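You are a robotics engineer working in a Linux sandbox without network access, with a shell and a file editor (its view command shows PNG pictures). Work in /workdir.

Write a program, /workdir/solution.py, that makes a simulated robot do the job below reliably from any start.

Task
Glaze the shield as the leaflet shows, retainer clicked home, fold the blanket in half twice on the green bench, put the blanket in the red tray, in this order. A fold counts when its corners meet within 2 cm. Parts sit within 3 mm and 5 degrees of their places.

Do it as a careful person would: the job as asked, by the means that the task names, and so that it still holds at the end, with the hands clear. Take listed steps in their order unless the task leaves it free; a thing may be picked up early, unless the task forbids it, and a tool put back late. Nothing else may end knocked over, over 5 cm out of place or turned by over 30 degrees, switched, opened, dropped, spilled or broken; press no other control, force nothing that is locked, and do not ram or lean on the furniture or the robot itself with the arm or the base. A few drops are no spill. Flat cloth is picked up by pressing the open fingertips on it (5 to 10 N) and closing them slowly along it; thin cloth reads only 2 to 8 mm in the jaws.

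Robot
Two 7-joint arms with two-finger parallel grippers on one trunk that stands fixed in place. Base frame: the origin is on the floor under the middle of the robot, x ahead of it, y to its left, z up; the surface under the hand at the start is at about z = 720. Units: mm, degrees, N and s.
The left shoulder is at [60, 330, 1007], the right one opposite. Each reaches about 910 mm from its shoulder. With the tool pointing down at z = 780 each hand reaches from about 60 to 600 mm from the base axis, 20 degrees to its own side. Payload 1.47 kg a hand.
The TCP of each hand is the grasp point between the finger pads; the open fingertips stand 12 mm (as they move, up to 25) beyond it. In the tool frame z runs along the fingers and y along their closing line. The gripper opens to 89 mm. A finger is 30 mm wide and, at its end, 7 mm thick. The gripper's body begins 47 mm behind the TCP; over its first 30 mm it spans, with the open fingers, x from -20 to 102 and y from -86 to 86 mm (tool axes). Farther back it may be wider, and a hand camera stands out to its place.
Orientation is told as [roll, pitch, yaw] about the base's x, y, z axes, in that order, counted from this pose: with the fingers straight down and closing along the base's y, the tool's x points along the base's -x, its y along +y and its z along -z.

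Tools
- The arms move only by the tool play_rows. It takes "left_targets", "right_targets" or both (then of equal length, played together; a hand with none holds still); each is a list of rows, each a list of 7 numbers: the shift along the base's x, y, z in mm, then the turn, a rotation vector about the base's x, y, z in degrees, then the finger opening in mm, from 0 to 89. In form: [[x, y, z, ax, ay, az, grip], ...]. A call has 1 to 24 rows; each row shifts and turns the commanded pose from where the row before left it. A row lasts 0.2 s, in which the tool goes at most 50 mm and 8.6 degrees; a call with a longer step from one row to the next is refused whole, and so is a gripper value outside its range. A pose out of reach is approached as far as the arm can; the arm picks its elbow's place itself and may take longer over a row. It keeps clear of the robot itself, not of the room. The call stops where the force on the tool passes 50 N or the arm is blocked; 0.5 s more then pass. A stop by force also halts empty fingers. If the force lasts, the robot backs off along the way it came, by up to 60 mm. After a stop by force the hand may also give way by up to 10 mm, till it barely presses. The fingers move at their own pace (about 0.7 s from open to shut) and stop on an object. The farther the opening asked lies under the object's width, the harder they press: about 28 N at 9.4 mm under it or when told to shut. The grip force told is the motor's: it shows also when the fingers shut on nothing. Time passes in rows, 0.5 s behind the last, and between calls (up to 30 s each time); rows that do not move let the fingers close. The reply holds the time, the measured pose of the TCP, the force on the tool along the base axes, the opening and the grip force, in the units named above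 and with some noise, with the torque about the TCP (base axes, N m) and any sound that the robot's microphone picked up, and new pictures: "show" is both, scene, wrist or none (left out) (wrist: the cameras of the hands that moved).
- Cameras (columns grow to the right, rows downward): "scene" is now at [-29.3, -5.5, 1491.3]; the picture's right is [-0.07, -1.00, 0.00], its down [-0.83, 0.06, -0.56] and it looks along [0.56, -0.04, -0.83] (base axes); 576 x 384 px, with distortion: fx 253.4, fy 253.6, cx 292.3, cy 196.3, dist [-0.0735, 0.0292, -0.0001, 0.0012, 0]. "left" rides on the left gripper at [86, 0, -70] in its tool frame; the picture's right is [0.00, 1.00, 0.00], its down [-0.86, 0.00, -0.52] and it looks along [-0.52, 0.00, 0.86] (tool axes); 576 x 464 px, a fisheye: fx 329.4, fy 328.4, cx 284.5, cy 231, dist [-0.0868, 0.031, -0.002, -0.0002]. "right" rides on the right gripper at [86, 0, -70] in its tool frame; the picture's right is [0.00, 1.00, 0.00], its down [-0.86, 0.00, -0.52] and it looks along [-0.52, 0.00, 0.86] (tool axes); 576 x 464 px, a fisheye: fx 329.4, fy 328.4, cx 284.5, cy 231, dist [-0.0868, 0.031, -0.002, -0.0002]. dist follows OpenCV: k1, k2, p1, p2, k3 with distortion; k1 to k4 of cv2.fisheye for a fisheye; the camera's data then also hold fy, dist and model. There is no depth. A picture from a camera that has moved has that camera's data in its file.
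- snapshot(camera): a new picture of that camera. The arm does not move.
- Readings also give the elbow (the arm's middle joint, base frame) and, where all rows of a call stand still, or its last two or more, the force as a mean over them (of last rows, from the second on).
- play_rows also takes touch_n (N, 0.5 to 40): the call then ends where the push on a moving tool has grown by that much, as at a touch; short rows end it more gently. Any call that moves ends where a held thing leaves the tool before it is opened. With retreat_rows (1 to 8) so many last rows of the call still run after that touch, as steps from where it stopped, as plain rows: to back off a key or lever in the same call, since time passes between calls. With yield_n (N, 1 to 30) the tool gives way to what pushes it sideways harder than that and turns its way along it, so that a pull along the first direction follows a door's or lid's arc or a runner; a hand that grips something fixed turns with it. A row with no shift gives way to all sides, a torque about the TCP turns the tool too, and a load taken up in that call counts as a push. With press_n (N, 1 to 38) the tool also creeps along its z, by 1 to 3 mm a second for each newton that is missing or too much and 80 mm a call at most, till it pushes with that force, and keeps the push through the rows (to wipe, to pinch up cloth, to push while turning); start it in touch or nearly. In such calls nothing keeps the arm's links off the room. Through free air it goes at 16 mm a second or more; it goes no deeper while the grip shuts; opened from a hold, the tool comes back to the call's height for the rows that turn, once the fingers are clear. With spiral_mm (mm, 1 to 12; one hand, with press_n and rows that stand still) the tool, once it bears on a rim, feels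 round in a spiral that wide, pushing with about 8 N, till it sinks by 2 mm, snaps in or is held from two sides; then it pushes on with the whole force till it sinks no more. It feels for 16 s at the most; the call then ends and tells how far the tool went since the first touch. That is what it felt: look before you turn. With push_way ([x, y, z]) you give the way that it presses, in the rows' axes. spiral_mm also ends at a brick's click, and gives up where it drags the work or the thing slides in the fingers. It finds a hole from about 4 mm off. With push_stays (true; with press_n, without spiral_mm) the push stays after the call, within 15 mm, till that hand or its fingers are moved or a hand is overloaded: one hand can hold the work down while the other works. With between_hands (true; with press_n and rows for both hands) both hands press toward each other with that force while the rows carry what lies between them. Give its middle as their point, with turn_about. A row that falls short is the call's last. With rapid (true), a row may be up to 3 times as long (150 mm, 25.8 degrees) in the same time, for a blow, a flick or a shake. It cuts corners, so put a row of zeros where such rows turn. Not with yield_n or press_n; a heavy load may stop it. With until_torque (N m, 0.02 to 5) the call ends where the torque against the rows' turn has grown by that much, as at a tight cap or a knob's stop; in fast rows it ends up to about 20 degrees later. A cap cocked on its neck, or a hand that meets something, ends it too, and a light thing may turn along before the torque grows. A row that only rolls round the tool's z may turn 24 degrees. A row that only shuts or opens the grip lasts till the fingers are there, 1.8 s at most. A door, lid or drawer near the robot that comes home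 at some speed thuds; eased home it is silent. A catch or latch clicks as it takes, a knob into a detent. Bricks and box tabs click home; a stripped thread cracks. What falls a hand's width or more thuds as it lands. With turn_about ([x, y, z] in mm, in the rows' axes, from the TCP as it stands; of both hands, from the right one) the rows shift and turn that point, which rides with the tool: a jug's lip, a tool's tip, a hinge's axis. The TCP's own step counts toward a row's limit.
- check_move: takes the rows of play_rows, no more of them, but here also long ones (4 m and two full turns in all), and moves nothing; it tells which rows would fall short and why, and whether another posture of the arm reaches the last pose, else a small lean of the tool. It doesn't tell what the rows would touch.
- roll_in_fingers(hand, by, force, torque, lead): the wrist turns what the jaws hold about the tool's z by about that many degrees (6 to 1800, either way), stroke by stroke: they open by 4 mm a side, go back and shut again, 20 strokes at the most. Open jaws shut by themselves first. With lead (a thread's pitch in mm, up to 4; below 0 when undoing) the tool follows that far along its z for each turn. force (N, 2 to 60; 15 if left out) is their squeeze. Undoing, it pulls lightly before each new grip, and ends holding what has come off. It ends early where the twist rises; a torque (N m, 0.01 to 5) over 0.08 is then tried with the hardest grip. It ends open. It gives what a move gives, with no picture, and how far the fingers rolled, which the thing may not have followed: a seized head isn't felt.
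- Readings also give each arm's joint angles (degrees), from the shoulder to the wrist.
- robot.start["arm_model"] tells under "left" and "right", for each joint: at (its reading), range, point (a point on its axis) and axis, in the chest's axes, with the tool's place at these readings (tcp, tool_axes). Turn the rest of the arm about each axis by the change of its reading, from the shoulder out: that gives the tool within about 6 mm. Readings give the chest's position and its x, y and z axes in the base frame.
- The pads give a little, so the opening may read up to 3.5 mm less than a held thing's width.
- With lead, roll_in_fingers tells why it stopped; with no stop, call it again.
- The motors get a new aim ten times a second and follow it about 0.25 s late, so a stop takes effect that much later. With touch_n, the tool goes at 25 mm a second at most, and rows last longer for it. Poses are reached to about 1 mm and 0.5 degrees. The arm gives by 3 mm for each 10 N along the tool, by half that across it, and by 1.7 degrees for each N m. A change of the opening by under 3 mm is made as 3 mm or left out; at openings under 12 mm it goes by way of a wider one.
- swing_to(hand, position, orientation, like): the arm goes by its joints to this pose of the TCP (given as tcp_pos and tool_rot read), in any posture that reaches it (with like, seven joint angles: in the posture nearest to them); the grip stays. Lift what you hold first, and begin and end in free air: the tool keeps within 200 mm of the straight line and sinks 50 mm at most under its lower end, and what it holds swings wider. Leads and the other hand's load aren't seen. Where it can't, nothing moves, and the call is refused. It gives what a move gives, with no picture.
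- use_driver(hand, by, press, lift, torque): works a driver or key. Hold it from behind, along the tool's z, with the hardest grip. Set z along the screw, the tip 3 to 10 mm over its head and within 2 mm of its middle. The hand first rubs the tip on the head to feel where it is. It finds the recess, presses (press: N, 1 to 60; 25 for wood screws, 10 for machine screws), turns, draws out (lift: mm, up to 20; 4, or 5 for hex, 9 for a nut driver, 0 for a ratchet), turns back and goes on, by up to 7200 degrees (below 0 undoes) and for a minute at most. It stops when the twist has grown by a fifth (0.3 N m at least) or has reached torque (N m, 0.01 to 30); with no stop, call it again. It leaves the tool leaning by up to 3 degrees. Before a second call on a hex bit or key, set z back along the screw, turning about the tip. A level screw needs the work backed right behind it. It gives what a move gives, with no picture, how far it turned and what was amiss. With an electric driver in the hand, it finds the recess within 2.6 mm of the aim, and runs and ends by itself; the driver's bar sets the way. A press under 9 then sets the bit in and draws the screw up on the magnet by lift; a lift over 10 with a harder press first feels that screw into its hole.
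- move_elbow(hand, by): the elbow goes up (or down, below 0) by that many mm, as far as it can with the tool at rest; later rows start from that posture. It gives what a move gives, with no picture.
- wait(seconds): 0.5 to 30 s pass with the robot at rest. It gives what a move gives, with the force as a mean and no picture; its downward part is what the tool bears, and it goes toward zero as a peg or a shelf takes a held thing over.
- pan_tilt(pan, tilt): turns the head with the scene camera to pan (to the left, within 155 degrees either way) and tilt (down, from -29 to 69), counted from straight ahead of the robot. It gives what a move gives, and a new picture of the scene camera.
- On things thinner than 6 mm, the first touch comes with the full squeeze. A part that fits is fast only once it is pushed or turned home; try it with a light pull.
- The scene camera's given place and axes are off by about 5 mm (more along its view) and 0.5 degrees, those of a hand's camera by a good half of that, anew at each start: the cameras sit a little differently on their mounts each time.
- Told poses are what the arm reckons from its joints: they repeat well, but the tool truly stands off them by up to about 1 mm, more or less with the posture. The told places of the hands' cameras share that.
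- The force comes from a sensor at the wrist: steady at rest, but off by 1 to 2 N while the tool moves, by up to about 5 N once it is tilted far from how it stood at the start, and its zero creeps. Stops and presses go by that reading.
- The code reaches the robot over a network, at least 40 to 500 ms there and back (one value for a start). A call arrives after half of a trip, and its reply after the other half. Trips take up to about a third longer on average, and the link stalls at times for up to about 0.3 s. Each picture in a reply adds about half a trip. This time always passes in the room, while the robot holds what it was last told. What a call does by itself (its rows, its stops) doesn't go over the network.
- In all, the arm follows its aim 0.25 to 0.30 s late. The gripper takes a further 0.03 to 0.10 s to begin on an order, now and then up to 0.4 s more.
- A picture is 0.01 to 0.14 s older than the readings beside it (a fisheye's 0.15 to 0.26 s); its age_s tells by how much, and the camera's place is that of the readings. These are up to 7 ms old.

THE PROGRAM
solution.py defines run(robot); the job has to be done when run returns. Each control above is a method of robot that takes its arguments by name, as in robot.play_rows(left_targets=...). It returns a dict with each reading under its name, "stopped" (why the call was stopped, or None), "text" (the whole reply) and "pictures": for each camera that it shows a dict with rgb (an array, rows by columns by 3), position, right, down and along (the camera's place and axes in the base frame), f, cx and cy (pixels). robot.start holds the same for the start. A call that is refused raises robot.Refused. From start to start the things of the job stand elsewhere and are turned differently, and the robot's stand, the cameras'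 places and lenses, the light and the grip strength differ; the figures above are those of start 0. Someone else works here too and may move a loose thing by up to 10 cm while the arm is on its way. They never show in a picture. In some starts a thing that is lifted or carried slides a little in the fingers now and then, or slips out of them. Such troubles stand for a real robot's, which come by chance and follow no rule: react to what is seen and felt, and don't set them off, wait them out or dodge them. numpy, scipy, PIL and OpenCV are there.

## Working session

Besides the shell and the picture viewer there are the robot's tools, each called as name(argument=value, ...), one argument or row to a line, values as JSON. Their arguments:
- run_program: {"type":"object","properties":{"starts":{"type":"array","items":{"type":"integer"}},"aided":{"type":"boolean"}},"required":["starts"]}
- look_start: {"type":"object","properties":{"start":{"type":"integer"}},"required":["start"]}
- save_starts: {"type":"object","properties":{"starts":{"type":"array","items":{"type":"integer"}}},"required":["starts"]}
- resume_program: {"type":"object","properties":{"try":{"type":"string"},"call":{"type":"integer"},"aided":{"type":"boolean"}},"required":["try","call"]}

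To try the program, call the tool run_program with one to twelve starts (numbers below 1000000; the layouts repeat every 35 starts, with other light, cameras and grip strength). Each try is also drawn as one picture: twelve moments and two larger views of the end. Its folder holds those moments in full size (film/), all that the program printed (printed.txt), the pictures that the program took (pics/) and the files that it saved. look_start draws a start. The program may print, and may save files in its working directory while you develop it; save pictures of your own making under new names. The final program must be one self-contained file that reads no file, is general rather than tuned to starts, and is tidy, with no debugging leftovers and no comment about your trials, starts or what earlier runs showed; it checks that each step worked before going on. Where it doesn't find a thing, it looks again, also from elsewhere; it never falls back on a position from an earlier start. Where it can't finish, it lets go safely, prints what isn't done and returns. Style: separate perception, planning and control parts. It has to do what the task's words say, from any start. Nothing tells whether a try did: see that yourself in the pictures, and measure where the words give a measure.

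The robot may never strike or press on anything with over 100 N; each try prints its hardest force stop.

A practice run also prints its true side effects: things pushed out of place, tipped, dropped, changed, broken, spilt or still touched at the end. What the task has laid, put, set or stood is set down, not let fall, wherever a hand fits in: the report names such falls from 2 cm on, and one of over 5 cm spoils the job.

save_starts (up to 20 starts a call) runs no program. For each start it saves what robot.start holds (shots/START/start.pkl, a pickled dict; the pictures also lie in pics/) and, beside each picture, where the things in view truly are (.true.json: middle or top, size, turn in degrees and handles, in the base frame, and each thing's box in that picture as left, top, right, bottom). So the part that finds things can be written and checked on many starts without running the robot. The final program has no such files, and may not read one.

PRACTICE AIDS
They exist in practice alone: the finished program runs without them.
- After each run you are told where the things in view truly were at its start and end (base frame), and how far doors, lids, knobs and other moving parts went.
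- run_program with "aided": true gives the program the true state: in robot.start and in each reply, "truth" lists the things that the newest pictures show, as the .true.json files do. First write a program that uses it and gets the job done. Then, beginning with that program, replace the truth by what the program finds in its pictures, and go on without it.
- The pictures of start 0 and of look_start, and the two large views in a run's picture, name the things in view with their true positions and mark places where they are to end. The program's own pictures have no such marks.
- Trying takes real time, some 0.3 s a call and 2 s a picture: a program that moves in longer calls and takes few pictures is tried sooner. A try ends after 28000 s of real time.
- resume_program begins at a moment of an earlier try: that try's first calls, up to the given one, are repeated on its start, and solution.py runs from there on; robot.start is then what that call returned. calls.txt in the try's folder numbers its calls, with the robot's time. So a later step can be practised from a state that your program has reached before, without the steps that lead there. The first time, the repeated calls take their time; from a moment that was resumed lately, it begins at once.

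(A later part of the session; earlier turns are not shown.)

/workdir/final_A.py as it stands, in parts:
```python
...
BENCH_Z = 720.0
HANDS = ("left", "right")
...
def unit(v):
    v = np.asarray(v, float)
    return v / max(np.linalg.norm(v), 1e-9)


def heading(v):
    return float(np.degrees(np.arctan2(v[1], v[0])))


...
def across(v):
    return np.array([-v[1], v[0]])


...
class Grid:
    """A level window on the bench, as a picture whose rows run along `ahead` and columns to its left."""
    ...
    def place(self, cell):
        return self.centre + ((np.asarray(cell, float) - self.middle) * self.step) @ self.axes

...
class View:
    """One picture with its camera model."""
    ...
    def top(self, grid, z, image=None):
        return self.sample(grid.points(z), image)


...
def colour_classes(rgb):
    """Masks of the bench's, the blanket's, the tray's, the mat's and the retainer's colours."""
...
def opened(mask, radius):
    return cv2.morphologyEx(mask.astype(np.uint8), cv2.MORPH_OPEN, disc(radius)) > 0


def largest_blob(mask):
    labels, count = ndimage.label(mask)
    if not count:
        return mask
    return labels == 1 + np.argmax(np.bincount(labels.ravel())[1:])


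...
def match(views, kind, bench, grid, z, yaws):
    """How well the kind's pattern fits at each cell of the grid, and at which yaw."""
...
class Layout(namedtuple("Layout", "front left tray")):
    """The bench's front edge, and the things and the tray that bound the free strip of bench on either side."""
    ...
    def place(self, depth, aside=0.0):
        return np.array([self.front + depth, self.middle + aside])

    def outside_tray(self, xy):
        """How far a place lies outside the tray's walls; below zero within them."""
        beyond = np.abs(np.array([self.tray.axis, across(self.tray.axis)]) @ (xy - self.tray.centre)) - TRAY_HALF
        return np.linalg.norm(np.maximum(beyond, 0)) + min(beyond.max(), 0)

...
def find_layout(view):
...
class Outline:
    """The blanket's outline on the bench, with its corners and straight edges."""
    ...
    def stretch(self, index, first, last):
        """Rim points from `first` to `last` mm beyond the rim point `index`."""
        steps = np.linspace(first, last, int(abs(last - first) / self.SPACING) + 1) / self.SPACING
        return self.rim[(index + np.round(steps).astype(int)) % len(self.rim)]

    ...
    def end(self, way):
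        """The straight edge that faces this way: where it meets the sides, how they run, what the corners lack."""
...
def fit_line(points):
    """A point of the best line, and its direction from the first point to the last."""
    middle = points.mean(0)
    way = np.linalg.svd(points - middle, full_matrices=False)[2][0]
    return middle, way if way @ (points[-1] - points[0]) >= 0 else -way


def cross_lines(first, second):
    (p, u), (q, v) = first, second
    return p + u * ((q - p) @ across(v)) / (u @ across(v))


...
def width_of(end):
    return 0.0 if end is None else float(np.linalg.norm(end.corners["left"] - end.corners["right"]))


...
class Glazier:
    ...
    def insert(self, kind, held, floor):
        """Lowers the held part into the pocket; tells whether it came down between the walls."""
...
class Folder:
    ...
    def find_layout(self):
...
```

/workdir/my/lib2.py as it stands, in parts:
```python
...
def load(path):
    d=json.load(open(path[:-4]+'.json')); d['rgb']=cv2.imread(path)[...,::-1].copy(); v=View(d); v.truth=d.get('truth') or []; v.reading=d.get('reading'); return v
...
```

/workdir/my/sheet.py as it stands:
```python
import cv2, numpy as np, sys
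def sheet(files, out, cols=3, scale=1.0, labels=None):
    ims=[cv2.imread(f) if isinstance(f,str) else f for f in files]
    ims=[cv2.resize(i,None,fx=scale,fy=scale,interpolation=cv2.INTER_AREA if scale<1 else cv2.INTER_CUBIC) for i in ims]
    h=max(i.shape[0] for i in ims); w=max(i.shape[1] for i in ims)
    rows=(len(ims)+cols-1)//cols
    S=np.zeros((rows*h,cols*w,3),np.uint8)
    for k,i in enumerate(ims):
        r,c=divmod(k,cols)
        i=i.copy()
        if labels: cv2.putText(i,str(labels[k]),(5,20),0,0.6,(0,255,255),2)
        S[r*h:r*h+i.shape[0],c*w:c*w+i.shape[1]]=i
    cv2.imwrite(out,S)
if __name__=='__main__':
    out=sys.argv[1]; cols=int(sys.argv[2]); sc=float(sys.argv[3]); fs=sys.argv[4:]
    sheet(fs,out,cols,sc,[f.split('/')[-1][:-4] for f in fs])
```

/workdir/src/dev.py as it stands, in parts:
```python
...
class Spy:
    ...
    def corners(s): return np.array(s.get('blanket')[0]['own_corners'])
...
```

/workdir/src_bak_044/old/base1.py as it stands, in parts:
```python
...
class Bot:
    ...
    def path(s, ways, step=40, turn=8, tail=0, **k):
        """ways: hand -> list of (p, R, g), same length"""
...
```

```bash
cd /workdir; cat runs/044_start211/pics/$(ls runs/044_start211/pics | grep json | sed -n 100p); echo; cat > my/story.py <<'E'
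"""offline story of an unaided run from its pictures"""
import sys; sys.path.insert(0,'/workdir/my')
from lib2 import *
np.set_printoptions(precision=1,suppress=True,linewidth=200)
def ld(f):
    d=json.load(open(f[:-4]+'.json')); d['rgb']=cv2.imread(f)[...,::-1].copy()
    for a,b in (('fx','f'),):
        if a in d and b not in d: d[b]=d[a]
    return View(d)
def story(d):
    T={int(l.split()[0]):float(l.split()[1]) for l in open(d+'/calls.txt') if l[0].isdigit()}
    fs=sorted(glob.glob(d+'/pics/*_left.png')+glob.glob(d+'/pics/*_right.png'),key=lambda f:int(f.split('/')[-1].split('_')[0]))
    lay=None; out=[]
    for f in fs:
        n=int(f.split('/')[-1].split('_')[0]); v=ld(f); z=v.origin[2]
        if z<1150 or n<30: continue
        if lay is None:
            if z>1250: lay=find_layout(v)
            if lay is None: continue
        tray=np.linalg.norm(v.origin[:2]-lay.tray.centre)<160 and 'right' in f and z<1200
        o=Outline(v,Grid(lay.tray.centre,240,1.25),lay,BENCH_Z+8) if tray else Outline(v,Grid(lay.place(230),(290,380),1.5),lay)
        if not o.found: continue
        p=o.patch; kind='?'
        if tray: kind='TRAY' if lay.outside_tray(o.centre)<0 else None
        elif p.size[0]<250: kind='PACKET' if p.fill>.8 else 'heap'
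        elif p.size[0]>370 and p.size[1]<240 and p.fill>.85: kind='STRIP'
        elif p.size[1]>370 and p.fill>.9: kind='open'
        extra=''
        if kind=='open':
            a,b=o.end(180),o.end(0)
            if a and b: extra=str(np.array([width_of(a),width_of(b),*(np.linalg.norm(b.corners[h]-a.corners[h]) for h in HANDS)]).round())+str(np.array([*a.cuts.values(),*b.cuts.values()]))
        if kind: out.append((n,T.get(n,0),kind,p.size,p.fill,extra,f))
    return out
if __name__=='__main__':
    from multiprocessing import Pool
    ds=sys.argv[1:]
    for d,out in zip(ds,Pool(6).map(story,ds)):
        print('==',d); q=0
        for n,t,k,s,fl,e,f in out:
            if k in ('?','heap'): q+=1; continue
            print('  (%d) #%d t%.0f %s %s %.3f %s'%(q,n,t,k,s,fl,e)); q=0
E
nproc; time python3 my/story.py runs/044_start21[13456] runs/044_start222 runs/044_start217
```

```text
{"position": [472.8, -23.8, 940.3], "right": [0.0311, 0.9995, -0.0001], "down": [0.8551, -0.0266, 0.5176], "along": [0.5175, -0.0161, -0.8556], "f": 329.4, "cx": 284.5, "cy": 231.0, "fy": 328.4, "dist": [-0.0868, 0.031, -0.002, -0.0002], "model": "fisheye", "age_s": 0.218}
2
== runs/044_start211
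  (6) #198 t505 open [415.9 370.1] 0.932 [389. 406. 364. 354.][4.2 2.5 5.  4.2]
  (8) #361 t912 open [403.3 403.1] 0.967 [392. 401. 395. 399.][3.1 4.7 5.2 2.6]
  (0) #378 t951 STRIP [404.2 207.4] 0.961 
  (0) #391 t984 STRIP [400.5 205.5] 0.962 
  (0) #412 t1044 STRIP [377.4 206.3] 0.956 
  (0) #413 t1046 STRIP [377.3 206.6] 0.957 
  (0) #414 t1048 STRIP [377.3 206.1] 0.959 
  (0) #418 t1057 STRIP [377.3 206.4] 0.957 
  (10) #622 t1547 open [405.6 403.3] 0.956 [391. 402. 398. 396.][ 4.3  8.9 22.4  8.6]
  (0) #632 t1570 open [404.  401.8] 0.960 [391. 400. 396. 397.][ 4.4  7.6 21.4  8.1]
  (2) #683 t1682 open [404.7 402.5] 0.952 [380. 403. 397. 396.][13.   2.3  5.  11.8]
  (0) #693 t1708 open [403.1 400.8] 0.960 [381. 403. 397. 396.][ 9.   1.9  4.8 13. ]
  (2) #745 t1827 open [404.8 403.5] 0.965 [391. 401. 399. 398.][ 3.9  5.  19.2  7. ]
  (2) #789 t1948 open [403.9 403.7] 0.955 [381. 398. 397. 397.][12.3  1.5  2.7  8.4]
  (0) #799 t1983 open [403.5 402. ] 0.956 [381. 397. 397. 394.][8.  0.7 2.6 8.9]
  (0) #809 t2009 open [403.8 402.7] 0.956 [386. 397. 396. 394.][10.5  2.9  2.   8. ]
  (0) #823 t2053 STRIP [406.5 205.5] 0.972 
  (0) #840 t2100 PACKET [225.  211.6] 0.920 
  (0) #842 t2108 PACKET [223.9 214.1] 0.918 
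  (0) #843 t2110 PACKET [224.5 212. ] 0.920 
  (0) #847 t2118 PACKET [224.1 211.8] 0.921 
  (8) #1020 t2553 open [401.6 396.4] 0.968 [384. 394. 395. 396.][7.2 2.9 6.2 4.1]
  (0) #1037 t0 STRIP [409.8 204.7] 0.962 
  (0) #1049 t0 STRIP [402.7 207.1] 0.935 
  (0) #1061 t0 STRIP [407.4 208.9] 0.923 
  (0) #1073 t0 STRIP [405.  211.8] 0.905 
  (0) #1086 t0 STRIP [384.2 207.4] 0.944 
  (0) #1087 t0 STRIP [381.9 208.6] 0.943 
  (0) #1088 t0 STRIP [382.8 207.6] 0.943 
== runs/044_start213
  (10) #337 t736 open [401.2 400.8] 0.965 [387. 398. 396. 394.][ 2.4  4.5 20.4  6.9]
  (2) #380 t845 open [402.9 397.6] 0.965 [386. 396. 395. 396.][14.4  4.7  6.1  7. ]
  (0) #390 t870 open [401.1 398.3] 0.967 [386. 396. 395. 394.][8.6 4.5 4.9 7.7]
  (0) #401 t903 open [400.8 396.8] 0.967 [387. 395. 392. 394.][13.1  4.8  5.5  6.7]
  (0) #414 t928 STRIP [402.  203.6] 0.967 
  (0) #433 t982 PACKET [207.  205.5] 0.954 
  (0) #434 t983 PACKET [205.5 205.5] 0.961 
  (0) #435 t985 PACKET [207.  205.5] 0.956 
  (0) #439 t990 PACKET [207.  205.5] 0.958 
  (6) #588 t1313 open [399.  397.5] 0.977 [390. 396. 393. 396.][ 4.9  5.3 12.6  5.3]
  (2) #629 t1406 open [400.8 399.2] 0.966 [390. 395. 394. 394.][12.5  3.5  4.6  4.9]
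  (0) #640 t1442 open [397.9 396.8] 0.976 [391. 395. 388. 391.][5.6 2.1 5.1 3.6]
  (0) #651 t1464 open [397.8 397.7] 0.972 [390. 393. 390. 391.][5.5 6.1 4.1 3.9]
  (0) #664 t1496 STRIP [403.5 204.6] 0.961 
  (0) #677 t1525 STRIP [400.6 203.8] 0.941 
  (0) #689 t1552 STRIP [399.1 204.7] 0.937 
  (0) #707 t1603 PACKET [207.  205.5] 0.967 
  (0) #733 t1669 TRAY [208.6 202.1] 0.939 
  (11) #905 t2074 open [399.  397.5] 0.974 [387. 396. 394. 392.][1.9 9.8 1.6 4.5]
  (0) #914 t2097 open [397.5 397.5] 0.978 [387. 395. 393. 392.][1.  8.7 1.8 4. ]
  (0) #924 t2114 open [397.5 397.5] 0.976 [392. 395. 394. 389.][ 2.7 14.8  1.   3.7]
  (0) #938 t2152 STRIP [402. 204.] 0.964 
  (0) #959 t2205 PACKET [225.1 216.5] 0.889 
  (0) #960 t2210 PACKET [224.5 216.6] 0.888 
  (0) #961 t2211 PACKET [224.3 216.6] 0.889 
  (0) #965 t2219 PACKET [225.8 216.5] 0.886 
  (5) #1068 t2449 open [397.5 396. ] 0.969 [387. 389. 392. 390.][ 3.4 11.4  7.3  1.3]
  (0) #1078 t0 open [398.9 395.9] 0.972 [390. 389. 392. 392.][ 4.2 10.9  7.4  1.9]
  (0) #1094 t0 STRIP [402.3 204.2] 0.966 
  (0) #1106 t0 STRIP [399.5 205.5] 0.949 
  (0) #1118 t0 STRIP [399.5 205.1] 0.946 
  (0) #1136 t0 PACKET [228.  211.5] 0.893 
  (0) #1137 t0 PACKET [228.  211.5] 0.893 
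  (0) #1139 t0 PACKET [226.5 211.5] 0.899 
== runs/044_start214
  (5) #180 t430 open [402.8 375.5] 0.906 [392. 396. 337. 375.][ 2.4  9.5  3.3 25.5]
  (2) #229 t558 open [400.5 399. ] 0.975 [387. 398. 395. 396.][5.5 2.7 6.6 1.9]
  (0) #241 t591 open [400.5 399. ] 0.974 [390. 398. 392. 397.][9.3 4.9 6.  1.2]
  (0) #255 t636 STRIP [404.1 204.5] 0.963 
  (0) #274 t688 PACKET [207.9 205.7] 0.950 
  (0) #275 t694 PACKET [208.1 205.2] 0.952 
  (0) #276 t696 PACKET [207.9 205.1] 0.954 
  (0) #280 t704 PACKET [207.2 205.7] 0.955 
  (6) #395 t992 open [400.5 400.5] 0.965 [389. 398. 392. 396.][23.2  5.1  1.8  9.3]
  (0) #406 t1021 open [401.1 398.6] 0.967 [391. 397. 385. 395.][0.7 4.2 1.4 8.1]
  (0) #416 t1050 open [400.8 399.9] 0.964 [397. 397. 387. 394.][13.4  4.6  1.4  9. ]
  (0) #430 t1086 STRIP [403.3 203.2] 0.961 
  (0) #442 t1126 STRIP [401.  203.3] 0.960 
  (0) #455 t1160 STRIP [399.4 203.1] 0.958 
  (0) #473 t1208 PACKET [206.4 206.2] 0.955 
  (0) #474 t1216 PACKET [209.4 204.5] 0.946 
  (0) #476 t1222 PACKET [207.  205.5] 0.957 
  (0) #480 t1235 PACKET [207.  205.5] 0.954 
  (6) #621 t1605 open [400.5 375. ] 0.912 
  (2) #673 t1725 open [401.5 399.4] 0.966 [389. 397. 395. 395.][ 7.2  4.3  8.4 13.6]
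  (2) #725 t1849 open [400.5 399. ] 0.966 [388. 399. 391. 395.][ 3.4  8.5 13.7  6.4]
  (2) #775 t1960 open [402. 399.] 0.951 [370. 398. 395. 397.][ 4.   0.4 11.3 11.3]
  (2) #827 t2095 open [399.2 398.8] 0.968 [387. 395. 392. 395.][3.9 6.4 9.8 5.7]
  (0) #837 t0 open [399.9 399. ] 0.962 [388. 395. 392. 392.][ 3.4 10.8 10.2  4.7]
  (0) #851 t0 STRIP [403.5 204.8] 0.956 
  (0) #868 t0 PACKET [207.3 206. ] 0.953 
  (0) #895 t0 TRAY [206.  203.7] 0.953 
== runs/044_start215
  (8) #388 t996 open [402.  401.9] 0.972 [390. 402. 396. 398.][5.2 3.6 2.4 6.5]
  (0) #398 t1030 open [402.  401.6] 0.971 [390. 400. 394. 398.][9.2 3.8 1.6 5.5]
  (0) #412 t1069 STRIP [403.5 204. ] 0.973 
  (0) #430 t1118 PACKET [208.5 205.5] 0.966 
  (0) #456 t1195 TRAY [212.8 203.6] 0.931 
  (16) #725 t1937 open [401.  397.9] 0.954 [392. 396. 393. 393.][12.3  2.7  8.2 38.2]
  (0) #735 t1968 open [400.5 399. ] 0.920 [383. 397. 371. 394.][ 6.2  1.5  4.9 35.1]
  (2) #787 t2105 open [400.4 398.3] 0.960 [390. 398. 388. 398.][ 4.  36.  11.   3.9]
  (0) #797 t2129 open [399.7 398.3] 0.967 [391. 398. 388. 397.][ 3.8 14.5 11.7  3.4]
  (2) #848 t0 open [401.8 400.5] 0.959 [394. 400. 391. 397.][12.5  3.7  5.9 13.1]
  (0) #858 t0 open [404.6 398.3] 0.964 [395. 401. 388. 394.][ 5.5  2.7  2.1 10.3]
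  (0) #875 t0 STRIP [403.7 203.8] 0.977 
  (0) #892 t0 PACKET [207.  205.5] 0.968 
  (0) #916 t0 TRAY [208.7 205. ] 0.968 
== runs/044_start216
  (8) #220 t507 open [403.1 402.1] 0.967 [392. 399. 398. 395.][9.  5.1 3.2 9.1]
  (0) #232 t532 open [401.5 400.8] 0.971 [392. 398. 393. 396.][10.9  5.9  2.6  8.9]
  (0) #246 t568 STRIP [405. 204.] 0.969 
  (0) #265 t614 PACKET [207.5 205.7] 0.957 
  (0) #290 t681 TRAY [206.1 200.7] 0.922 
  (9) #430 t1020 open [398.9 396.6] 0.964 [383. 393. 394. 389.][3.6 4.4 4.2 4.6]
  (0) #442 t1053 open [398.  395.4] 0.970 [385. 391. 392. 389.][6.6 4.9 2.4 4.2]
  (0) #455 t1081 STRIP [405. 204.] 0.971 
  (0) #478 t1139 PACKET [210.2 205. ] 0.963 
  (0) #502 t1212 TRAY [254.9 190.6] 0.763 
  (7) #596 t1440 open [402.6 401.5] 0.964 [388. 399. 395. 397.][6.5 1.  4.1 6.5]
  (0) #613 t1492 STRIP [405.1 203.6] 0.965 
  (0) #630 t1534 PACKET [219.4 211.5] 0.923 
  (0) #632 t1542 PACKET [219.8 211.9] 0.919 
  (0) #633 t1543 PACKET [219.4 211.4] 0.924 
  (0) #637 t1556 PACKET [218.2 211.3] 0.929 
  (6) #767 t1878 open [399.8 397.6] 0.933 [392. 392. 416. 355.][ 7.  12.2 32.1  3.1]
  (2) #816 t1983 open [405.  395.1] 0.968 [390. 395. 397. 393.][ 6.9  4.5  7.7 23.5]
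  (2) #866 t2111 open [403.4 400.1] 0.960 [387. 400. 398. 394.][ 3.2 13.6 13.3  5.7]
  (0) #875 t0 open [402.3 399.8] 0.962 [388. 399. 396. 394.][ 2.9  8.3 12.4  6.2]
  (0) #886 t0 open [402.1 400. ] 0.960 [386. 399. 396. 393.][ 3.7  7.9 12.5  6.1]
  (0) #899 t0 STRIP [405.2 204.1] 0.967 
  (0) #916 t0 PACKET [208.8 207.6] 0.961 
  (0) #940 t0 TRAY [205.  202.8] 0.969 
== runs/044_start222
  (9) #352 t784 open [403.5 399. ] 0.972 [391. 397. 395. 398.][19.4  3.6  3.9  7.6]
  (0) #363 t810 open [402.7 402.1] 0.965 [393. 397. 390. 395.][4.4 3.6 3.3 6.3]
  (0) #374 t847 open [402.8 402.1] 0.970 [397. 399. 390. 397.][5.2 3.9 3.3 7.3]
  (0) #387 t877 STRIP [403.5 204. ] 0.975 
  (0) #405 t926 PACKET [223.5 208.5] 0.929 
  (0) #406 t928 PACKET [223.5 211.5] 0.918 
  (0) #407 t933 PACKET [223.5 210. ] 0.924 
  (0) #412 t946 PACKET [223.5 211.5] 0.917 
  (6) #533 t1213 open [403.2 400.1] 0.956 [381. 398. 396. 396.][ 5.7  0.9 14.8  2.1]
  (2) #587 t1334 open [403.5 399. ] 0.977 [389. 399. 399. 398.][7.3 2.7 9.5 8.2]
  (0) #604 t1382 STRIP [408. 204.] 0.971 
  (0) #616 t1415 STRIP [402.9 207.6] 0.933 
  (0) #637 t1466 STRIP [380.8 205.5] 0.941 
  (0) #638 t1471 STRIP [380.6 205.3] 0.940 
  (0) #639 t1474 STRIP [380.5 205.5] 0.940 
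  (0) #643 t1487 STRIP [381.9 205.6] 0.940 
  (11) #851 t1967 open [400.4 395.5] 0.907 
  (2) #904 t2104 open [402. 399.] 0.976 [392. 394. 396. 396.][9.1 4.5 5.8 1.1]
  (0) #915 t2129 open [400.5 399. ] 0.976 [393. 394. 393. 396.][11.6  6.   5.7  0.8]
  (0) #928 t2167 STRIP [406.5 205.5] 0.961 
  (0) #940 t0 STRIP [403.6 204. ] 0.960 
  (0) #952 t0 STRIP [403.8 204.6] 0.951 
  (0) #965 t0 STRIP [404.9 207. ] 0.931 
  (0) #982 t0 PACKET [208.5 208.4] 0.958 
  (0) #1006 t0 TRAY [203.6 202.4] 0.976 
== runs/044_start217
  (9) #294 t763 open [405.7 403.6] 0.966 [395. 401. 397. 402.][ 5.4 21.   6.8  5.2]
  (0) #304 t796 open [405.5 400.7] 0.968 [395. 401. 395. 391.][4.2 5.6 6.6 2.2]
  (0) #315 t821 open [404.9 401.1] 0.969 [397. 401. 395. 392.][9.  6.3 7.  1.9]
  (0) #329 t0 STRIP [409.6 206.1] 0.968 
  (0) #352 t0 PACKET [209.6 209.5] 0.965 
  (0) #378 t0 TRAY [209.  200.9] 0.955 
real	0m18.942s
user	0m34.055s
sys	0m2.413s
```

```bash
cd /workdir; cat > my/thr.py <<'E'
import sys,glob,re,ast,numpy as np
rows=[]
for d in sorted(glob.glob('/workdir/runs/03[0-9]_start*')+glob.glob('/workdir/runs/04[0-2]_start*')+glob.glob('/workdir/runs/02[2-9]_start*')):
    try: L=open(d+'/log.txt').read().split('\n')
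    except Exception: continue
    for i,l in enumerate(L):
        m=re.match(r'patch \[\s*([\d.]+)\s+([\d.]+)\s*\] ([\d.]+)',l)
        if m and float(m.group(1))<260:
            k=re.match(r'## (\w+) call (\d+) t (\S+) w (\d+) (\[\[.*?\]\])',L[i-1])
            if not k: continue
            c=np.array(ast.literal_eval(k.group(5)),float)
            tray=not L[i+1].startswith('ROUND') and any(x.startswith('ledge') for x in L[max(i-7,0):i])
            D=np.linalg.norm(c[:,None]-c[None],axis=2).max(); P=np.linalg.norm(c[:,None,:2]-c[None,:,:2],axis=2).max()
            rows.append((tray,float(m.group(3)),float(m.group(1)),float(m.group(2)),D,P,d[-12:],k.group(2)))
for t in (False,True):
    print('TRAY' if t else 'BENCH')
    for r in sorted(r for r in rows if r[0]==t and r[2]<218): print('  fill %.3f size %.1f %.1f  3d %.0f xy %.0f %s #%s'%r[1:])
E
python3 my/thr.py
```

```text
BENCH
  fill 0.832 size 209.6 170.4  3d 50 xy 50 /026_start44 #416
  fill 0.913 size 210.6 207.9  3d 31 xy 31 /031_start50 #27
  fill 0.921 size 217.6 216.8  3d 47 xy 47 /026_start39 #229
  fill 0.925 size 217.5 214.5  3d 37 xy 37 /030_start63 #244
  fill 0.926 size 217.5 213.0  3d 43 xy 43 /026_start39 #403
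  fill 0.927 size 216.4 199.7  3d 27 xy 26 /032_start50 #26
  fill 0.927 size 217.5 216.0  3d 46 xy 46 /038_start74 #287
  fill 0.935 size 216.0 211.5  3d 44 xy 44 /030_start67 #239
  fill 0.938 size 212.8 165.9  3d 30 xy 21 /026_start38 #246
  fill 0.939 size 212.4 209.4  3d 31 xy 31 /039_start76 #239
  fill 0.949 size 212.0 210.4  3d 28 xy 28 /041_start94 #232
  fill 0.951 size 209.1 208.4  3d 25 xy 21 /026_start36 #241
  fill 0.951 size 213.0 207.0  3d 16 xy 15 /027_start37 #37
  fill 0.956 size 207.0 207.0  3d 18 xy 17 042_start136 #243
  fill 0.956 size 208.3 207.7  3d 16 xy 16 /026_start45 #239
  fill 0.956 size 208.5 208.5  3d 17 xy 16 /026_start40 #227
  fill 0.956 size 209.3 208.6  3d 17 xy 16 042_start145 #228
  fill 0.957 size 207.8 205.7  3d 16 xy 16 042_start124 #221
  fill 0.957 size 210.1 208.0  3d 18 xy 18 /041_start92 #280
  fill 0.958 size 207.7 207.3  3d 22 xy 19 041_start109 #260
  fill 0.958 size 208.5 207.0  3d 21 xy 15 /026_start43 #286
  fill 0.958 size 210.0 205.5  3d 14 xy 13 041_start122 #257
  fill 0.959 size 207.0 207.0  3d 21 xy 17 041_start111 #263
  fill 0.959 size 208.5 207.8  3d 51 xy 51 042_start139 #601
  fill 0.960 size 207.2 206.2  3d 19 xy 19 /041_start96 #237
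  fill 0.961 size 207.8 207.1  3d 25 xy 18 /039_start73 #212
  fill 0.962 size 207.0 207.0  3d 16 xy 14 /030_start68 #241
  fill 0.962 size 208.5 205.5  3d 18 xy 17 /026_start35 #251
  fill 0.962 size 210.0 207.0  3d 16 xy 15 /038_start77 #231
  fill 0.963 size 207.0 207.0  3d 15 xy 14 042_start123 #294
  fill 0.964 size 205.7 205.6  3d 14 xy 14 /038_start79 #266
  fill 0.964 size 207.4 205.8  3d 15 xy 15 /039_start74 #189
  fill 0.964 size 209.7 209.1  3d 13 xy 13 /039_start81 #291
  fill 0.965 size 207.0 205.8  3d 15 xy 15 042_start126 #291
  fill 0.965 size 207.2 206.3  3d 17 xy 17 042_start125 #238
  fill 0.965 size 210.0 208.4  3d 14 xy 14 /038_start71 #278
  fill 0.966 size 206.9 204.3  3d 14 xy 14 /026_start42 #331
  fill 0.966 size 207.2 206.1  3d 12 xy 12 042_start140 #343
  fill 0.967 size 207.0 207.0  3d 15 xy 15 042_start138 #239
  fill 0.968 size 206.8 206.0  3d 8 xy 8 042_start135 #253
  fill 0.969 size 207.0 205.5  3d 23 xy 21 041_start110 #228
  fill 0.970 size 205.5 205.5  3d 13 xy 11 /039_start83 #289
  fill 0.970 size 205.7 204.3  3d 12 xy 10 042_start156 #265
  fill 0.976 size 208.5 207.0  3d 14 xy 11 /041_start97 #577
TRAY
  fill 0.780 size 205.4 200.2  3d 20 xy 17 s/023_start3 #26
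  fill 0.923 size 208.7 201.0  3d 13 xy 12 042_start124 #249
  fill 0.929 size 207.0 195.6  3d 37 xy 37 042_start140 #368
  fill 0.939 size 206.2 203.9  3d 27 xy 26 042_start156 #293
  fill 0.941 size 211.5 203.1  3d 18 xy 18 /026_start35 #274
  fill 0.946 size 208.4 206.6  3d 21 xy 17 /041_start97 #606
  fill 0.948 size 207.6 199.7  3d 11 xy 11 041_start122 #282
  fill 0.950 size 208.9 205.1  3d 18 xy 18 /039_start74 #217
  fill 0.953 size 204.6 204.2  3d 16 xy 14 042_start125 #266
  fill 0.955 size 204.9 202.0  3d 19 xy 17 042_start136 #272
  fill 0.955 size 208.5 205.6  3d 16 xy 15 /026_start40 #250
  fill 0.956 size 205.2 203.8  3d 16 xy 16 /026_start42 #354
  fill 0.957 size 206.7 205.9  3d 18 xy 18 s/025_start3 #26
  fill 0.958 size 205.6 203.7  3d 23 xy 23 /041_start94 #257
  fill 0.958 size 205.6 204.7  3d 21 xy 21 /041_start92 #305
  fill 0.960 size 205.2 203.3  3d 14 xy 14 042_start135 #280
  fill 0.961 size 205.2 205.2  3d 98 xy 98 s/022_start3 #26
  fill 0.962 size 206.4 206.1  3d 12 xy 12 042_start138 #267
  fill 0.963 size 205.3 204.1  3d 20 xy 12 041_start111 #291
  fill 0.963 size 208.8 206.2  3d 13 xy 9 /039_start83 #315
  fill 0.964 size 206.7 206.4  3d 23 xy 16 /026_start36 #264
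  fill 0.964 size 207.4 205.5  3d 12 xy 11 /038_start79 #291
  fill 0.964 size 208.2 208.0  3d 11 xy 11 /038_start71 #302
  fill 0.966 size 207.9 205.1  3d 8 xy 8 /039_start81 #316
  fill 0.967 size 206.2 205.0  3d 20 xy 16 /026_start43 #310
  fill 0.967 size 209.2 204.5  3d 14 xy 11 042_start123 #322
  fill 0.969 size 205.7 202.7  3d 14 xy 8 /030_start68 #267
  fill 0.969 size 206.0 203.2  3d 13 xy 12 /041_start96 #264
  fill 0.969 size 206.2 203.7  3d 22 xy 11 /039_start73 #240
  fill 0.970 size 204.0 203.7  3d 18 xy 16 041_start109 #288
  fill 0.970 size 204.1 203.7  3d 19 xy 15 041_start110 #253
  fill 0.971 size 205.0 201.2  3d 12 xy 11 /026_start45 #264
  fill 0.971 size 205.8 205.5  3d 13 xy 13 042_start145 #254
  fill 0.971 size 206.3 205.8  3d 13 xy 11 /038_start77 #255
  fill 0.971 size 210.3 208.7  3d 13 xy 13 042_start126 #319
  fill 0.972 size 205.0 205.0  3d 51 xy 51 042_start139 #626
  fill 0.979 size 206.2 202.5  3d 11 xy 11 s/024_start3 #27
```

```bash
cd /workdir; python3 - <<'E'
import sys; sys.path.insert(0,'my')
from story import *
from sheet import sheet
L=[(213,433,0),(214,274,0),(214,473,0),(211,840,0),(213,959,0),(213,1136,0),(216,630,0),(222,405,0),(213,733,1),(215,456,1),(216,290,1),(216,502,1),(214,895,1),(216,940,1),(217,378,1)]
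ims=[]
for s,n,t in L:
    f=glob.glob('runs/044_start%d/pics/%03d_*.png'%(s,n))[0]; v=ld(f)
    g=Grid(v.origin,(300,400),2.0); m=largest_blob(opened(colour_classes(v.top(g,724))['cloth'],2)); c=g.xy[m].mean(0)
    im=v.top(Grid(c,150,1.0),726)[::-1,::-1,::-1]; ims.append(np.clip((im-15)*1.5,0,255).astype(np.uint8))
sheet(ims,'/tmp/s.png',5,1.0,['%d #%d'%l[:2] for l in L])
E
```

```text
(no output)
```

View /tmp/s.png

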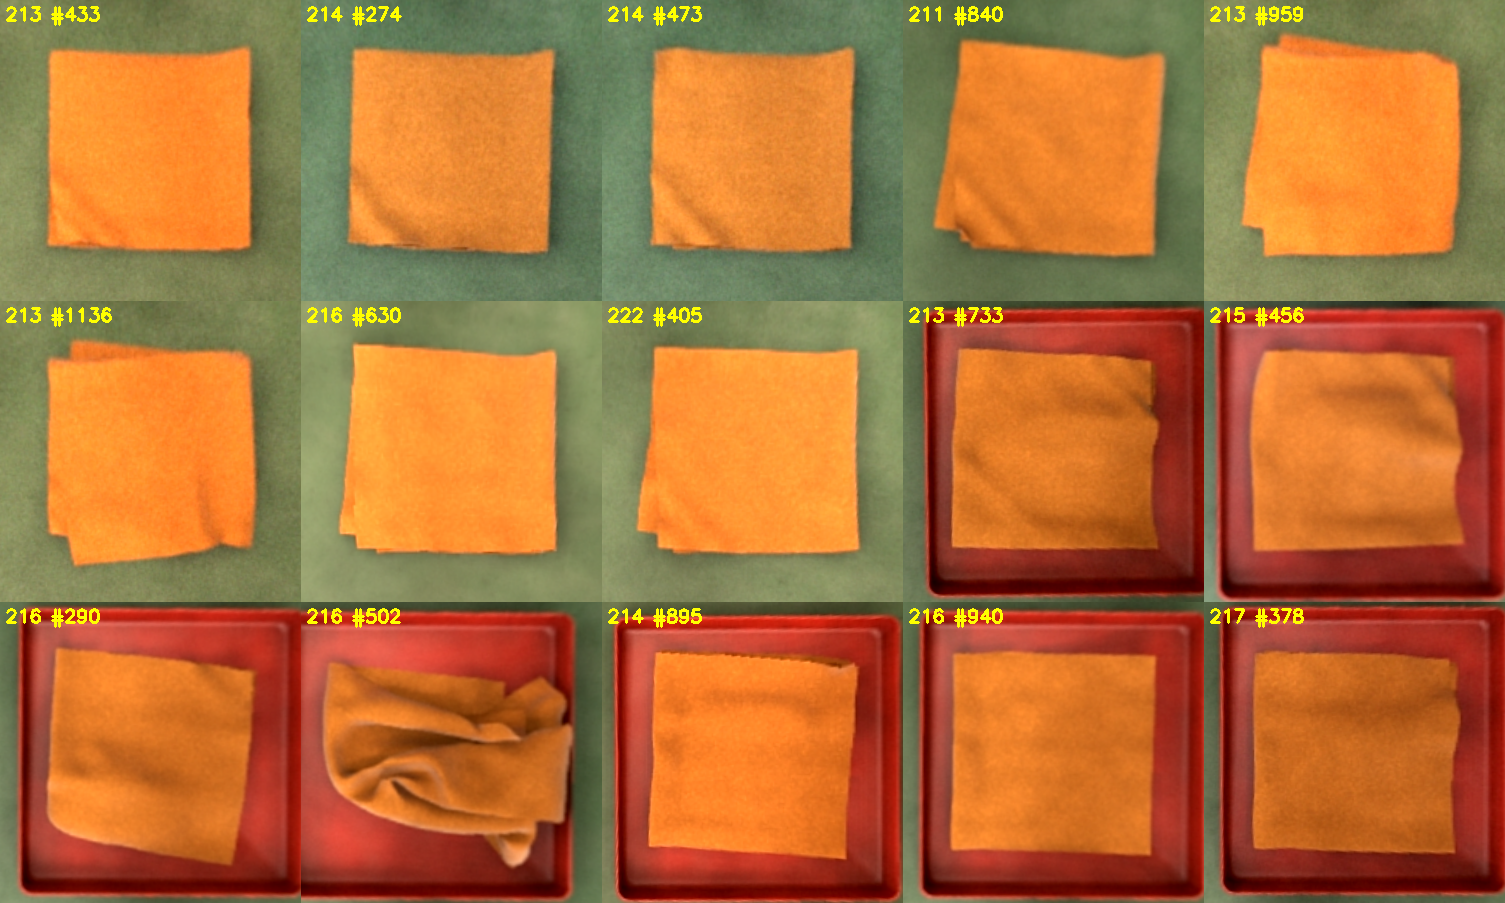

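```bash
cd /workdir; cat > my/oc.py <<'E'
import sys,re,ast; sys.path.insert(0,'/workdir/my')
from story import *
def feats(f,tray):
    v=ld(f); g=Grid(v.origin,(300,400),2.0); m=largest_blob(opened(colour_classes(v.top(g,724))['cloth'],2)); c=g.xy[m].mean(0)
    lay=Layout(0,2000,None)
    o=Outline(v,Grid(c,160,1.25 if tray else 1.5),lay,BENCH_Z+(8 if tray else 2)); p=o.patch
    way=unit((1,-1)) if tray else unit((-1,1))
    ax=np.array([p.axis,across(p.axis)]); corner=p.centre+(np.sign(ax@way)*p.size/2)@ax
    gap=np.linalg.norm(o.rim-corner,axis=1).min(); i=(o.rim@way).argmax()
    a,b=(fit_line(o.stretch(i,w*8,w*44)) for w in (-1,1)); ang=(heading(a[1])-heading(b[1]))%360
    A,B=(fit_line(o.stretch(i,w*60,w*170)) for w in (-1,1)); meet=cross_lines(A,B)
    sgn=(meet-o.rim[i])@way
    near=o.stretch(i,-70,70); hull=cv2.convexHull(near.astype(np.float32))
    dent=max(cv2.pointPolygonTest(hull,tuple(map(float,q)),True) for q in near)
    return p.fill,*p.size,gap,ang,sgn,dent
jobs=[]
for d in sorted(glob.glob('/workdir/runs/03[0-9]_start*')+glob.glob('/workdir/runs/04[0-2]_start*')+glob.glob('/workdir/runs/02[6-9]_start*')):
    try: L=open(d+'/log.txt').read().split('\n')
    except Exception: continue
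    for i,l in enumerate(L):
        m=re.match(r'patch \[\s*([\d.]+)\s+([\d.]+)\s*\] ([\d.]+)',l)
        if m and float(m.group(1))<216:
            k=re.match(r'## (\w+) call (\d+) t (\S+) w (\d+) (\[\[.*?\]\])',L[i-1])
            if not k: continue
            c=np.array(ast.literal_eval(k.group(5)),float)
            tray=not L[i+1].startswith('ROUND') and any(x.startswith('ledge') for x in L[max(i-7,0):i])
            D=np.linalg.norm(c[:,None]-c[None],axis=2).max(); P=np.linalg.norm(c[:,None,:2]-c[None,:,:2],axis=2).max()
            f=glob.glob(d+'/v/%03d_*.png'%int(k.group(2)))
            if f: jobs.append((tray,P,D,f[0]))
for s,n,t,P,D in [(213,433,0,0,0),(214,274,0,0,0),(214,473,0,0,0),(213,733,1,0,0),(215,456,1,0,0),(216,290,1,0,0),(214,895,1,13.5,22.5),(216,940,1,19,23),(217,378,1,20.6,21),(215,916,1,13,16),(222,1006,1,14,14)]:
    jobs.append((bool(t),P,D,glob.glob('/workdir/runs/044_start%d/pics/%03d_*.png'%(s,n))[0]))
for t,P,D,f in sorted(jobs):
    print('TRAY ' if t else 'bench','xy %2.0f 3d %2.0f'%(P,D),'fill %.3f size %.1f %.1f gap %4.1f ang %3.0f cut %5.1f dent %.1f'%feats(f,t),f.split('/')[3])
E
python3 my/oc.py
```

```text
bench xy  0 3d  0 fill 0.953 size 207.0 205.5 gap  7.1 ang  92 cut   3.9 dent 1.2 044_start213
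bench xy  0 3d  0 fill 0.956 size 206.8 205.3 gap  8.4 ang  94 cut   4.5 dent 1.6 044_start214
bench xy  0 3d  0 fill 0.955 size 206.3 206.2 gap  8.3 ang  98 cut   4.3 dent 1.5 044_start214
bench xy  8 3d  8 fill 0.961 size 206.3 206.3 gap  8.2 ang  94 cut   4.8 dent 1.2 042_start135
bench xy 10 3d 12 fill 0.967 size 203.9 201.4 gap  5.5 ang  87 cut   1.2 dent 1.5 042_start156
bench xy 11 3d 13 fill 0.969 size 205.5 205.5 gap  7.8 ang  91 cut   3.8 dent 0.9 039_start83
bench xy 11 3d 14 fill 0.967 size 209.3 208.9 gap  8.1 ang  95 cut   6.4 dent 0.5 041_start97
bench xy 12 3d 12 fill 0.961 size 207.2 207.1 gap  7.0 ang  82 cut   2.6 dent 1.7 042_start140
bench xy 13 3d 13 fill 0.961 size 210.3 210.0 gap  8.4 ang  88 cut   3.6 dent 1.2 039_start81
bench xy 13 3d 14 fill 0.963 size 206.9 203.5 gap  9.0 ang  90 cut   2.4 dent 2.0 041_start122
bench xy 14 3d 14 fill 0.966 size 205.1 204.4 gap  7.7 ang  88 cut   3.4 dent 1.5 038_start79
bench xy 14 3d 15 fill 0.968 size 204.0 204.0 gap  6.9 ang  93 cut   4.1 dent 1.4 042_start123
bench xy 14 3d 14 fill 0.965 size 206.9 204.2 gap  5.6 ang  90 cut   3.9 dent 1.2 026_start42
bench xy 14 3d 16 fill 0.960 size 208.2 207.0 gap  7.7 ang  92 cut   5.8 dent 1.5 030_start68
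bench xy 14 3d 14 fill 0.965 size 209.6 208.4 gap  8.0 ang  92 cut   5.8 dent 1.6 038_start71
bench xy 15 3d 21 fill 0.950 size 205.5 205.1 gap  8.7 ang  93 cut   4.2 dent 1.5 026_start43
bench xy 15 3d 16 fill 0.949 size 213.0 207.0 gap  8.6 ang  99 cut   6.3 dent 1.1 027_start37
bench xy 15 3d 15 fill 0.965 size 204.3 201.8 gap  7.5 ang  90 cut   5.1 dent 1.2 039_start74
bench xy 15 3d 16 fill 0.959 size 210.0 207.0 gap  9.5 ang  93 cut   3.5 dent 1.5 038_start77
bench xy 15 3d 15 fill 0.967 size 208.1 207.6 gap  8.5 ang  90 cut   5.7 dent 2.2 042_start126
bench xy 15 3d 15 fill 0.967 size 208.0 207.0 gap  7.2 ang  90 cut   2.9 dent 1.5 042_start138
bench xy 16 3d 16 fill 0.955 size 208.0 207.7 gap  7.6 ang  95 cut   6.0 dent 1.2 026_start45
bench xy 16 3d 16 fill 0.959 size 205.5 205.5 gap  8.9 ang  91 cut   4.5 dent 1.5 042_start124
bench xy 16 3d 17 fill 0.958 size 208.5 208.5 gap  7.7 ang  83 cut   2.8 dent 2.2 042_start145
bench xy 16 3d 17 fill 0.954 size 208.8 208.5 gap  8.1 ang  91 cut   2.6 dent 1.4 026_start40
bench xy 17 3d 21 fill 0.968 size 207.0 205.5 gap  9.0 ang  97 cut   7.4 dent 1.7 041_start111
bench xy 17 3d 17 fill 0.967 size 203.1 202.1 gap  7.5 ang  90 cut   4.3 dent 1.2 042_start125
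bench xy 17 3d 18 fill 0.956 size 208.5 208.5 gap  9.7 ang  94 cut   2.2 dent 1.1 042_start136
bench xy 17 3d 18 fill 0.955 size 208.5 207.0 gap  7.8 ang  95 cut   3.6 dent 1.5 026_start35
bench xy 18 3d 18 fill 0.957 size 207.0 207.0 gap  7.5 ang  91 cut   6.1 dent 2.3 041_start92
bench xy 18 3d 25 fill 0.962 size 207.7 207.3 gap  7.1 ang  87 cut   2.5 dent 1.3 039_start73
bench xy 19 3d 19 fill 0.954 size 209.2 208.5 gap  7.4 ang  90 cut   4.5 dent 1.3 041_start96
bench xy 19 3d 22 fill 0.960 size 207.6 207.3 gap  7.2 ang  90 cut   2.0 dent 1.5 041_start109
bench xy 21 3d 25 fill 0.950 size 209.5 208.5 gap  6.7 ang  95 cut   4.8 dent 1.7 026_start36
bench xy 21 3d 30 fill 0.938 size 211.1 163.3 gap  8.0 ang  94 cut  13.1 dent 1.5 026_start38
bench xy 21 3d 23 fill 0.961 size 208.5 205.5 gap  9.6 ang  93 cut   5.7 dent 1.6 041_start110
bench xy 28 3d 28 fill 0.940 size 211.8 211.5 gap  8.0 ang 100 cut   3.1 dent 3.2 041_start94
bench xy 31 3d 31 fill 0.913 size 210.5 207.7 gap  8.7 ang 100 cut   5.8 dent 1.5 031_start50
bench xy 31 3d 31 fill 0.938 size 212.4 210.4 gap 10.1 ang  92 cut   6.7 dent 2.8 039_start76
bench xy 50 3d 50 fill 0.833 size 208.2 169.0 gap 17.4 ang 115 cut  15.9 dent 4.7 026_start44
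bench xy 51 3d 51 fill 0.962 size 208.5 206.6 gap  9.9 ang  94 cut   7.5 dent 1.6 042_start139
TRAY  xy  0 3d  0 fill 0.935 size 208.8 203.7 gap 17.4 ang  94 cut   7.9 dent 5.3 044_start213
TRAY  xy  0 3d  0 fill 0.930 size 213.8 203.5 gap 16.2 ang  96 cut   8.7 dent 1.8 044_start215
TRAY  xy  0 3d  0 fill 0.925 size 205.7 201.0 gap  6.9 ang  92 cut   6.7 dent 1.8 044_start216
TRAY  xy  8 3d  8 fill 0.964 size 207.8 205.6 gap  6.0 ang  88 cut   3.7 dent 1.2 039_start81
TRAY  xy  8 3d 14 fill 0.966 size 206.5 203.1 gap  9.9 ang  97 cut   6.4 dent 1.5 030_start68
TRAY  xy  9 3d 13 fill 0.967 size 208.7 206.2 gap  7.0 ang  90 cut   6.7 dent 2.0 039_start83
TRAY  xy 11 3d 13 fill 0.970 size 206.8 206.2 gap  7.7 ang  95 cut   5.3 dent 1.6 038_start77
TRAY  xy 11 3d 11 fill 0.963 size 208.7 208.4 gap 11.0 ang  97 cut  10.0 dent 1.3 038_start71
TRAY  xy 11 3d 14 fill 0.967 size 209.2 204.5 gap  5.7 ang  91 cut   4.9 dent 1.1 042_start123
TRAY  xy 11 3d 11 fill 0.953 size 207.1 199.4 gap 11.4 ang  94 cut   8.7 dent 2.2 041_start122
TRAY  xy 11 3d 12 fill 0.979 size 203.8 201.2 gap  4.9 ang  91 cut   3.4 dent 1.2 026_start45
TRAY  xy 11 3d 12 fill 0.969 size 206.4 205.4 gap  7.4 ang  91 cut   6.3 dent 1.6 038_start79
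TRAY  xy 11 3d 22 fill 0.967 size 206.3 205.0 gap  4.9 ang  83 cut   3.4 dent 3.7 039_start73
TRAY  xy 12 3d 12 fill 0.965 size 206.7 206.2 gap 10.4 ang  96 cut   9.4 dent 1.3 042_start138
TRAY  xy 12 3d 13 fill 0.923 size 209.1 201.7 gap  6.0 ang  90 cut   6.5 dent 1.6 042_start124
TRAY  xy 12 3d 13 fill 0.970 size 206.4 203.2 gap  6.8 ang  94 cut   6.6 dent 1.2 041_start96
TRAY  xy 12 3d 20 fill 0.963 size 205.4 204.5 gap  8.3 ang  99 cut   7.5 dent 1.2 041_start111
TRAY  xy 13 3d 13 fill 0.973 size 205.8 205.5 gap  5.5 ang  91 cut   4.0 dent 1.2 042_start145
TRAY  xy 13 3d 13 fill 0.968 size 211.4 209.2 gap  9.1 ang  91 cut   6.9 dent 1.2 042_start126
TRAY  xy 13 3d 16 fill 0.965 size 208.7 206.2 gap  7.3 ang  94 cut   6.3 dent 2.0 044_start215
TRAY  xy 14 3d 22 fill 0.952 size 206.0 203.8 gap  9.9 ang  93 cut   9.6 dent 1.8 044_start214
TRAY  xy 14 3d 14 fill 0.961 size 205.5 203.5 gap 10.7 ang  97 cut   9.2 dent 1.6 042_start135
TRAY  xy 14 3d 14 fill 0.976 size 204.0 202.5 gap  4.6 ang  87 cut   1.5 dent 1.9 044_start222
TRAY  xy 14 3d 16 fill 0.957 size 204.8 204.1 gap  9.4 ang  94 cut   7.9 dent 1.6 042_start125
TRAY  xy 15 3d 19 fill 0.969 size 204.6 204.3 gap  5.8 ang  95 cut   4.1 dent 1.8 041_start110
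TRAY  xy 15 3d 16 fill 0.959 size 208.6 205.9 gap  9.5 ang  97 cut   6.2 dent 1.2 026_start40
TRAY  xy 16 3d 23 fill 0.961 size 207.7 207.4 gap  8.3 ang  89 cut   7.4 dent 3.5 026_start36
TRAY  xy 16 3d 16 fill 0.953 size 205.7 205.0 gap 11.8 ang  96 cut  11.8 dent 1.2 026_start42
TRAY  xy 16 3d 18 fill 0.975 size 205.1 202.3 gap  5.3 ang  89 cut   2.7 dent 2.2 041_start109
TRAY  xy 16 3d 20 fill 0.957 size 207.5 206.2 gap  6.9 ang  94 cut   3.9 dent 1.6 026_start43
TRAY  xy 17 3d 21 fill 0.951 size 208.3 206.3 gap  8.4 ang  94 cut   9.3 dent 1.2 041_start97
TRAY  xy 17 3d 19 fill 0.954 size 204.9 202.4 gap  8.9 ang  97 cut   7.2 dent 1.9 042_start136
TRAY  xy 18 3d 18 fill 0.945 size 210.0 206.2 gap 11.6 ang  99 cut  10.0 dent 2.9 039_start74
TRAY  xy 18 3d 18 fill 0.942 size 211.6 203.3 gap 15.2 ang  96 cut  11.7 dent 3.2 026_start35
TRAY  xy 19 3d 23 fill 0.969 size 205.4 203.0 gap  4.3 ang  90 cut   2.4 dent 1.1 044_start216
TRAY  xy 21 3d 21 fill 0.957 size 209.0 201.0 gap 12.0 ang  95 cut  11.1 dent 2.9 044_start217
TRAY  xy 21 3d 21 fill 0.960 size 205.5 205.0 gap  9.7 ang  94 cut   8.8 dent 1.2 041_start92
TRAY  xy 23 3d 23 fill 0.955 size 206.9 203.8 gap 12.2 ang  95 cut   3.2 dent 1.2 041_start94
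TRAY  xy 26 3d 27 fill 0.941 size 206.1 204.3 gap 13.4 ang  96 cut  13.5 dent 1.3 042_start156
TRAY  xy 37 3d 37 fill 0.931 size 207.5 195.6 gap 16.2 ang 107 cut  13.4 dent 1.9 042_start140
TRAY  xy 51 3d 51 fill 0.968 size 206.2 205.0 gap  9.5 ang  98 cut   9.3 dent 1.2 042_start139
```

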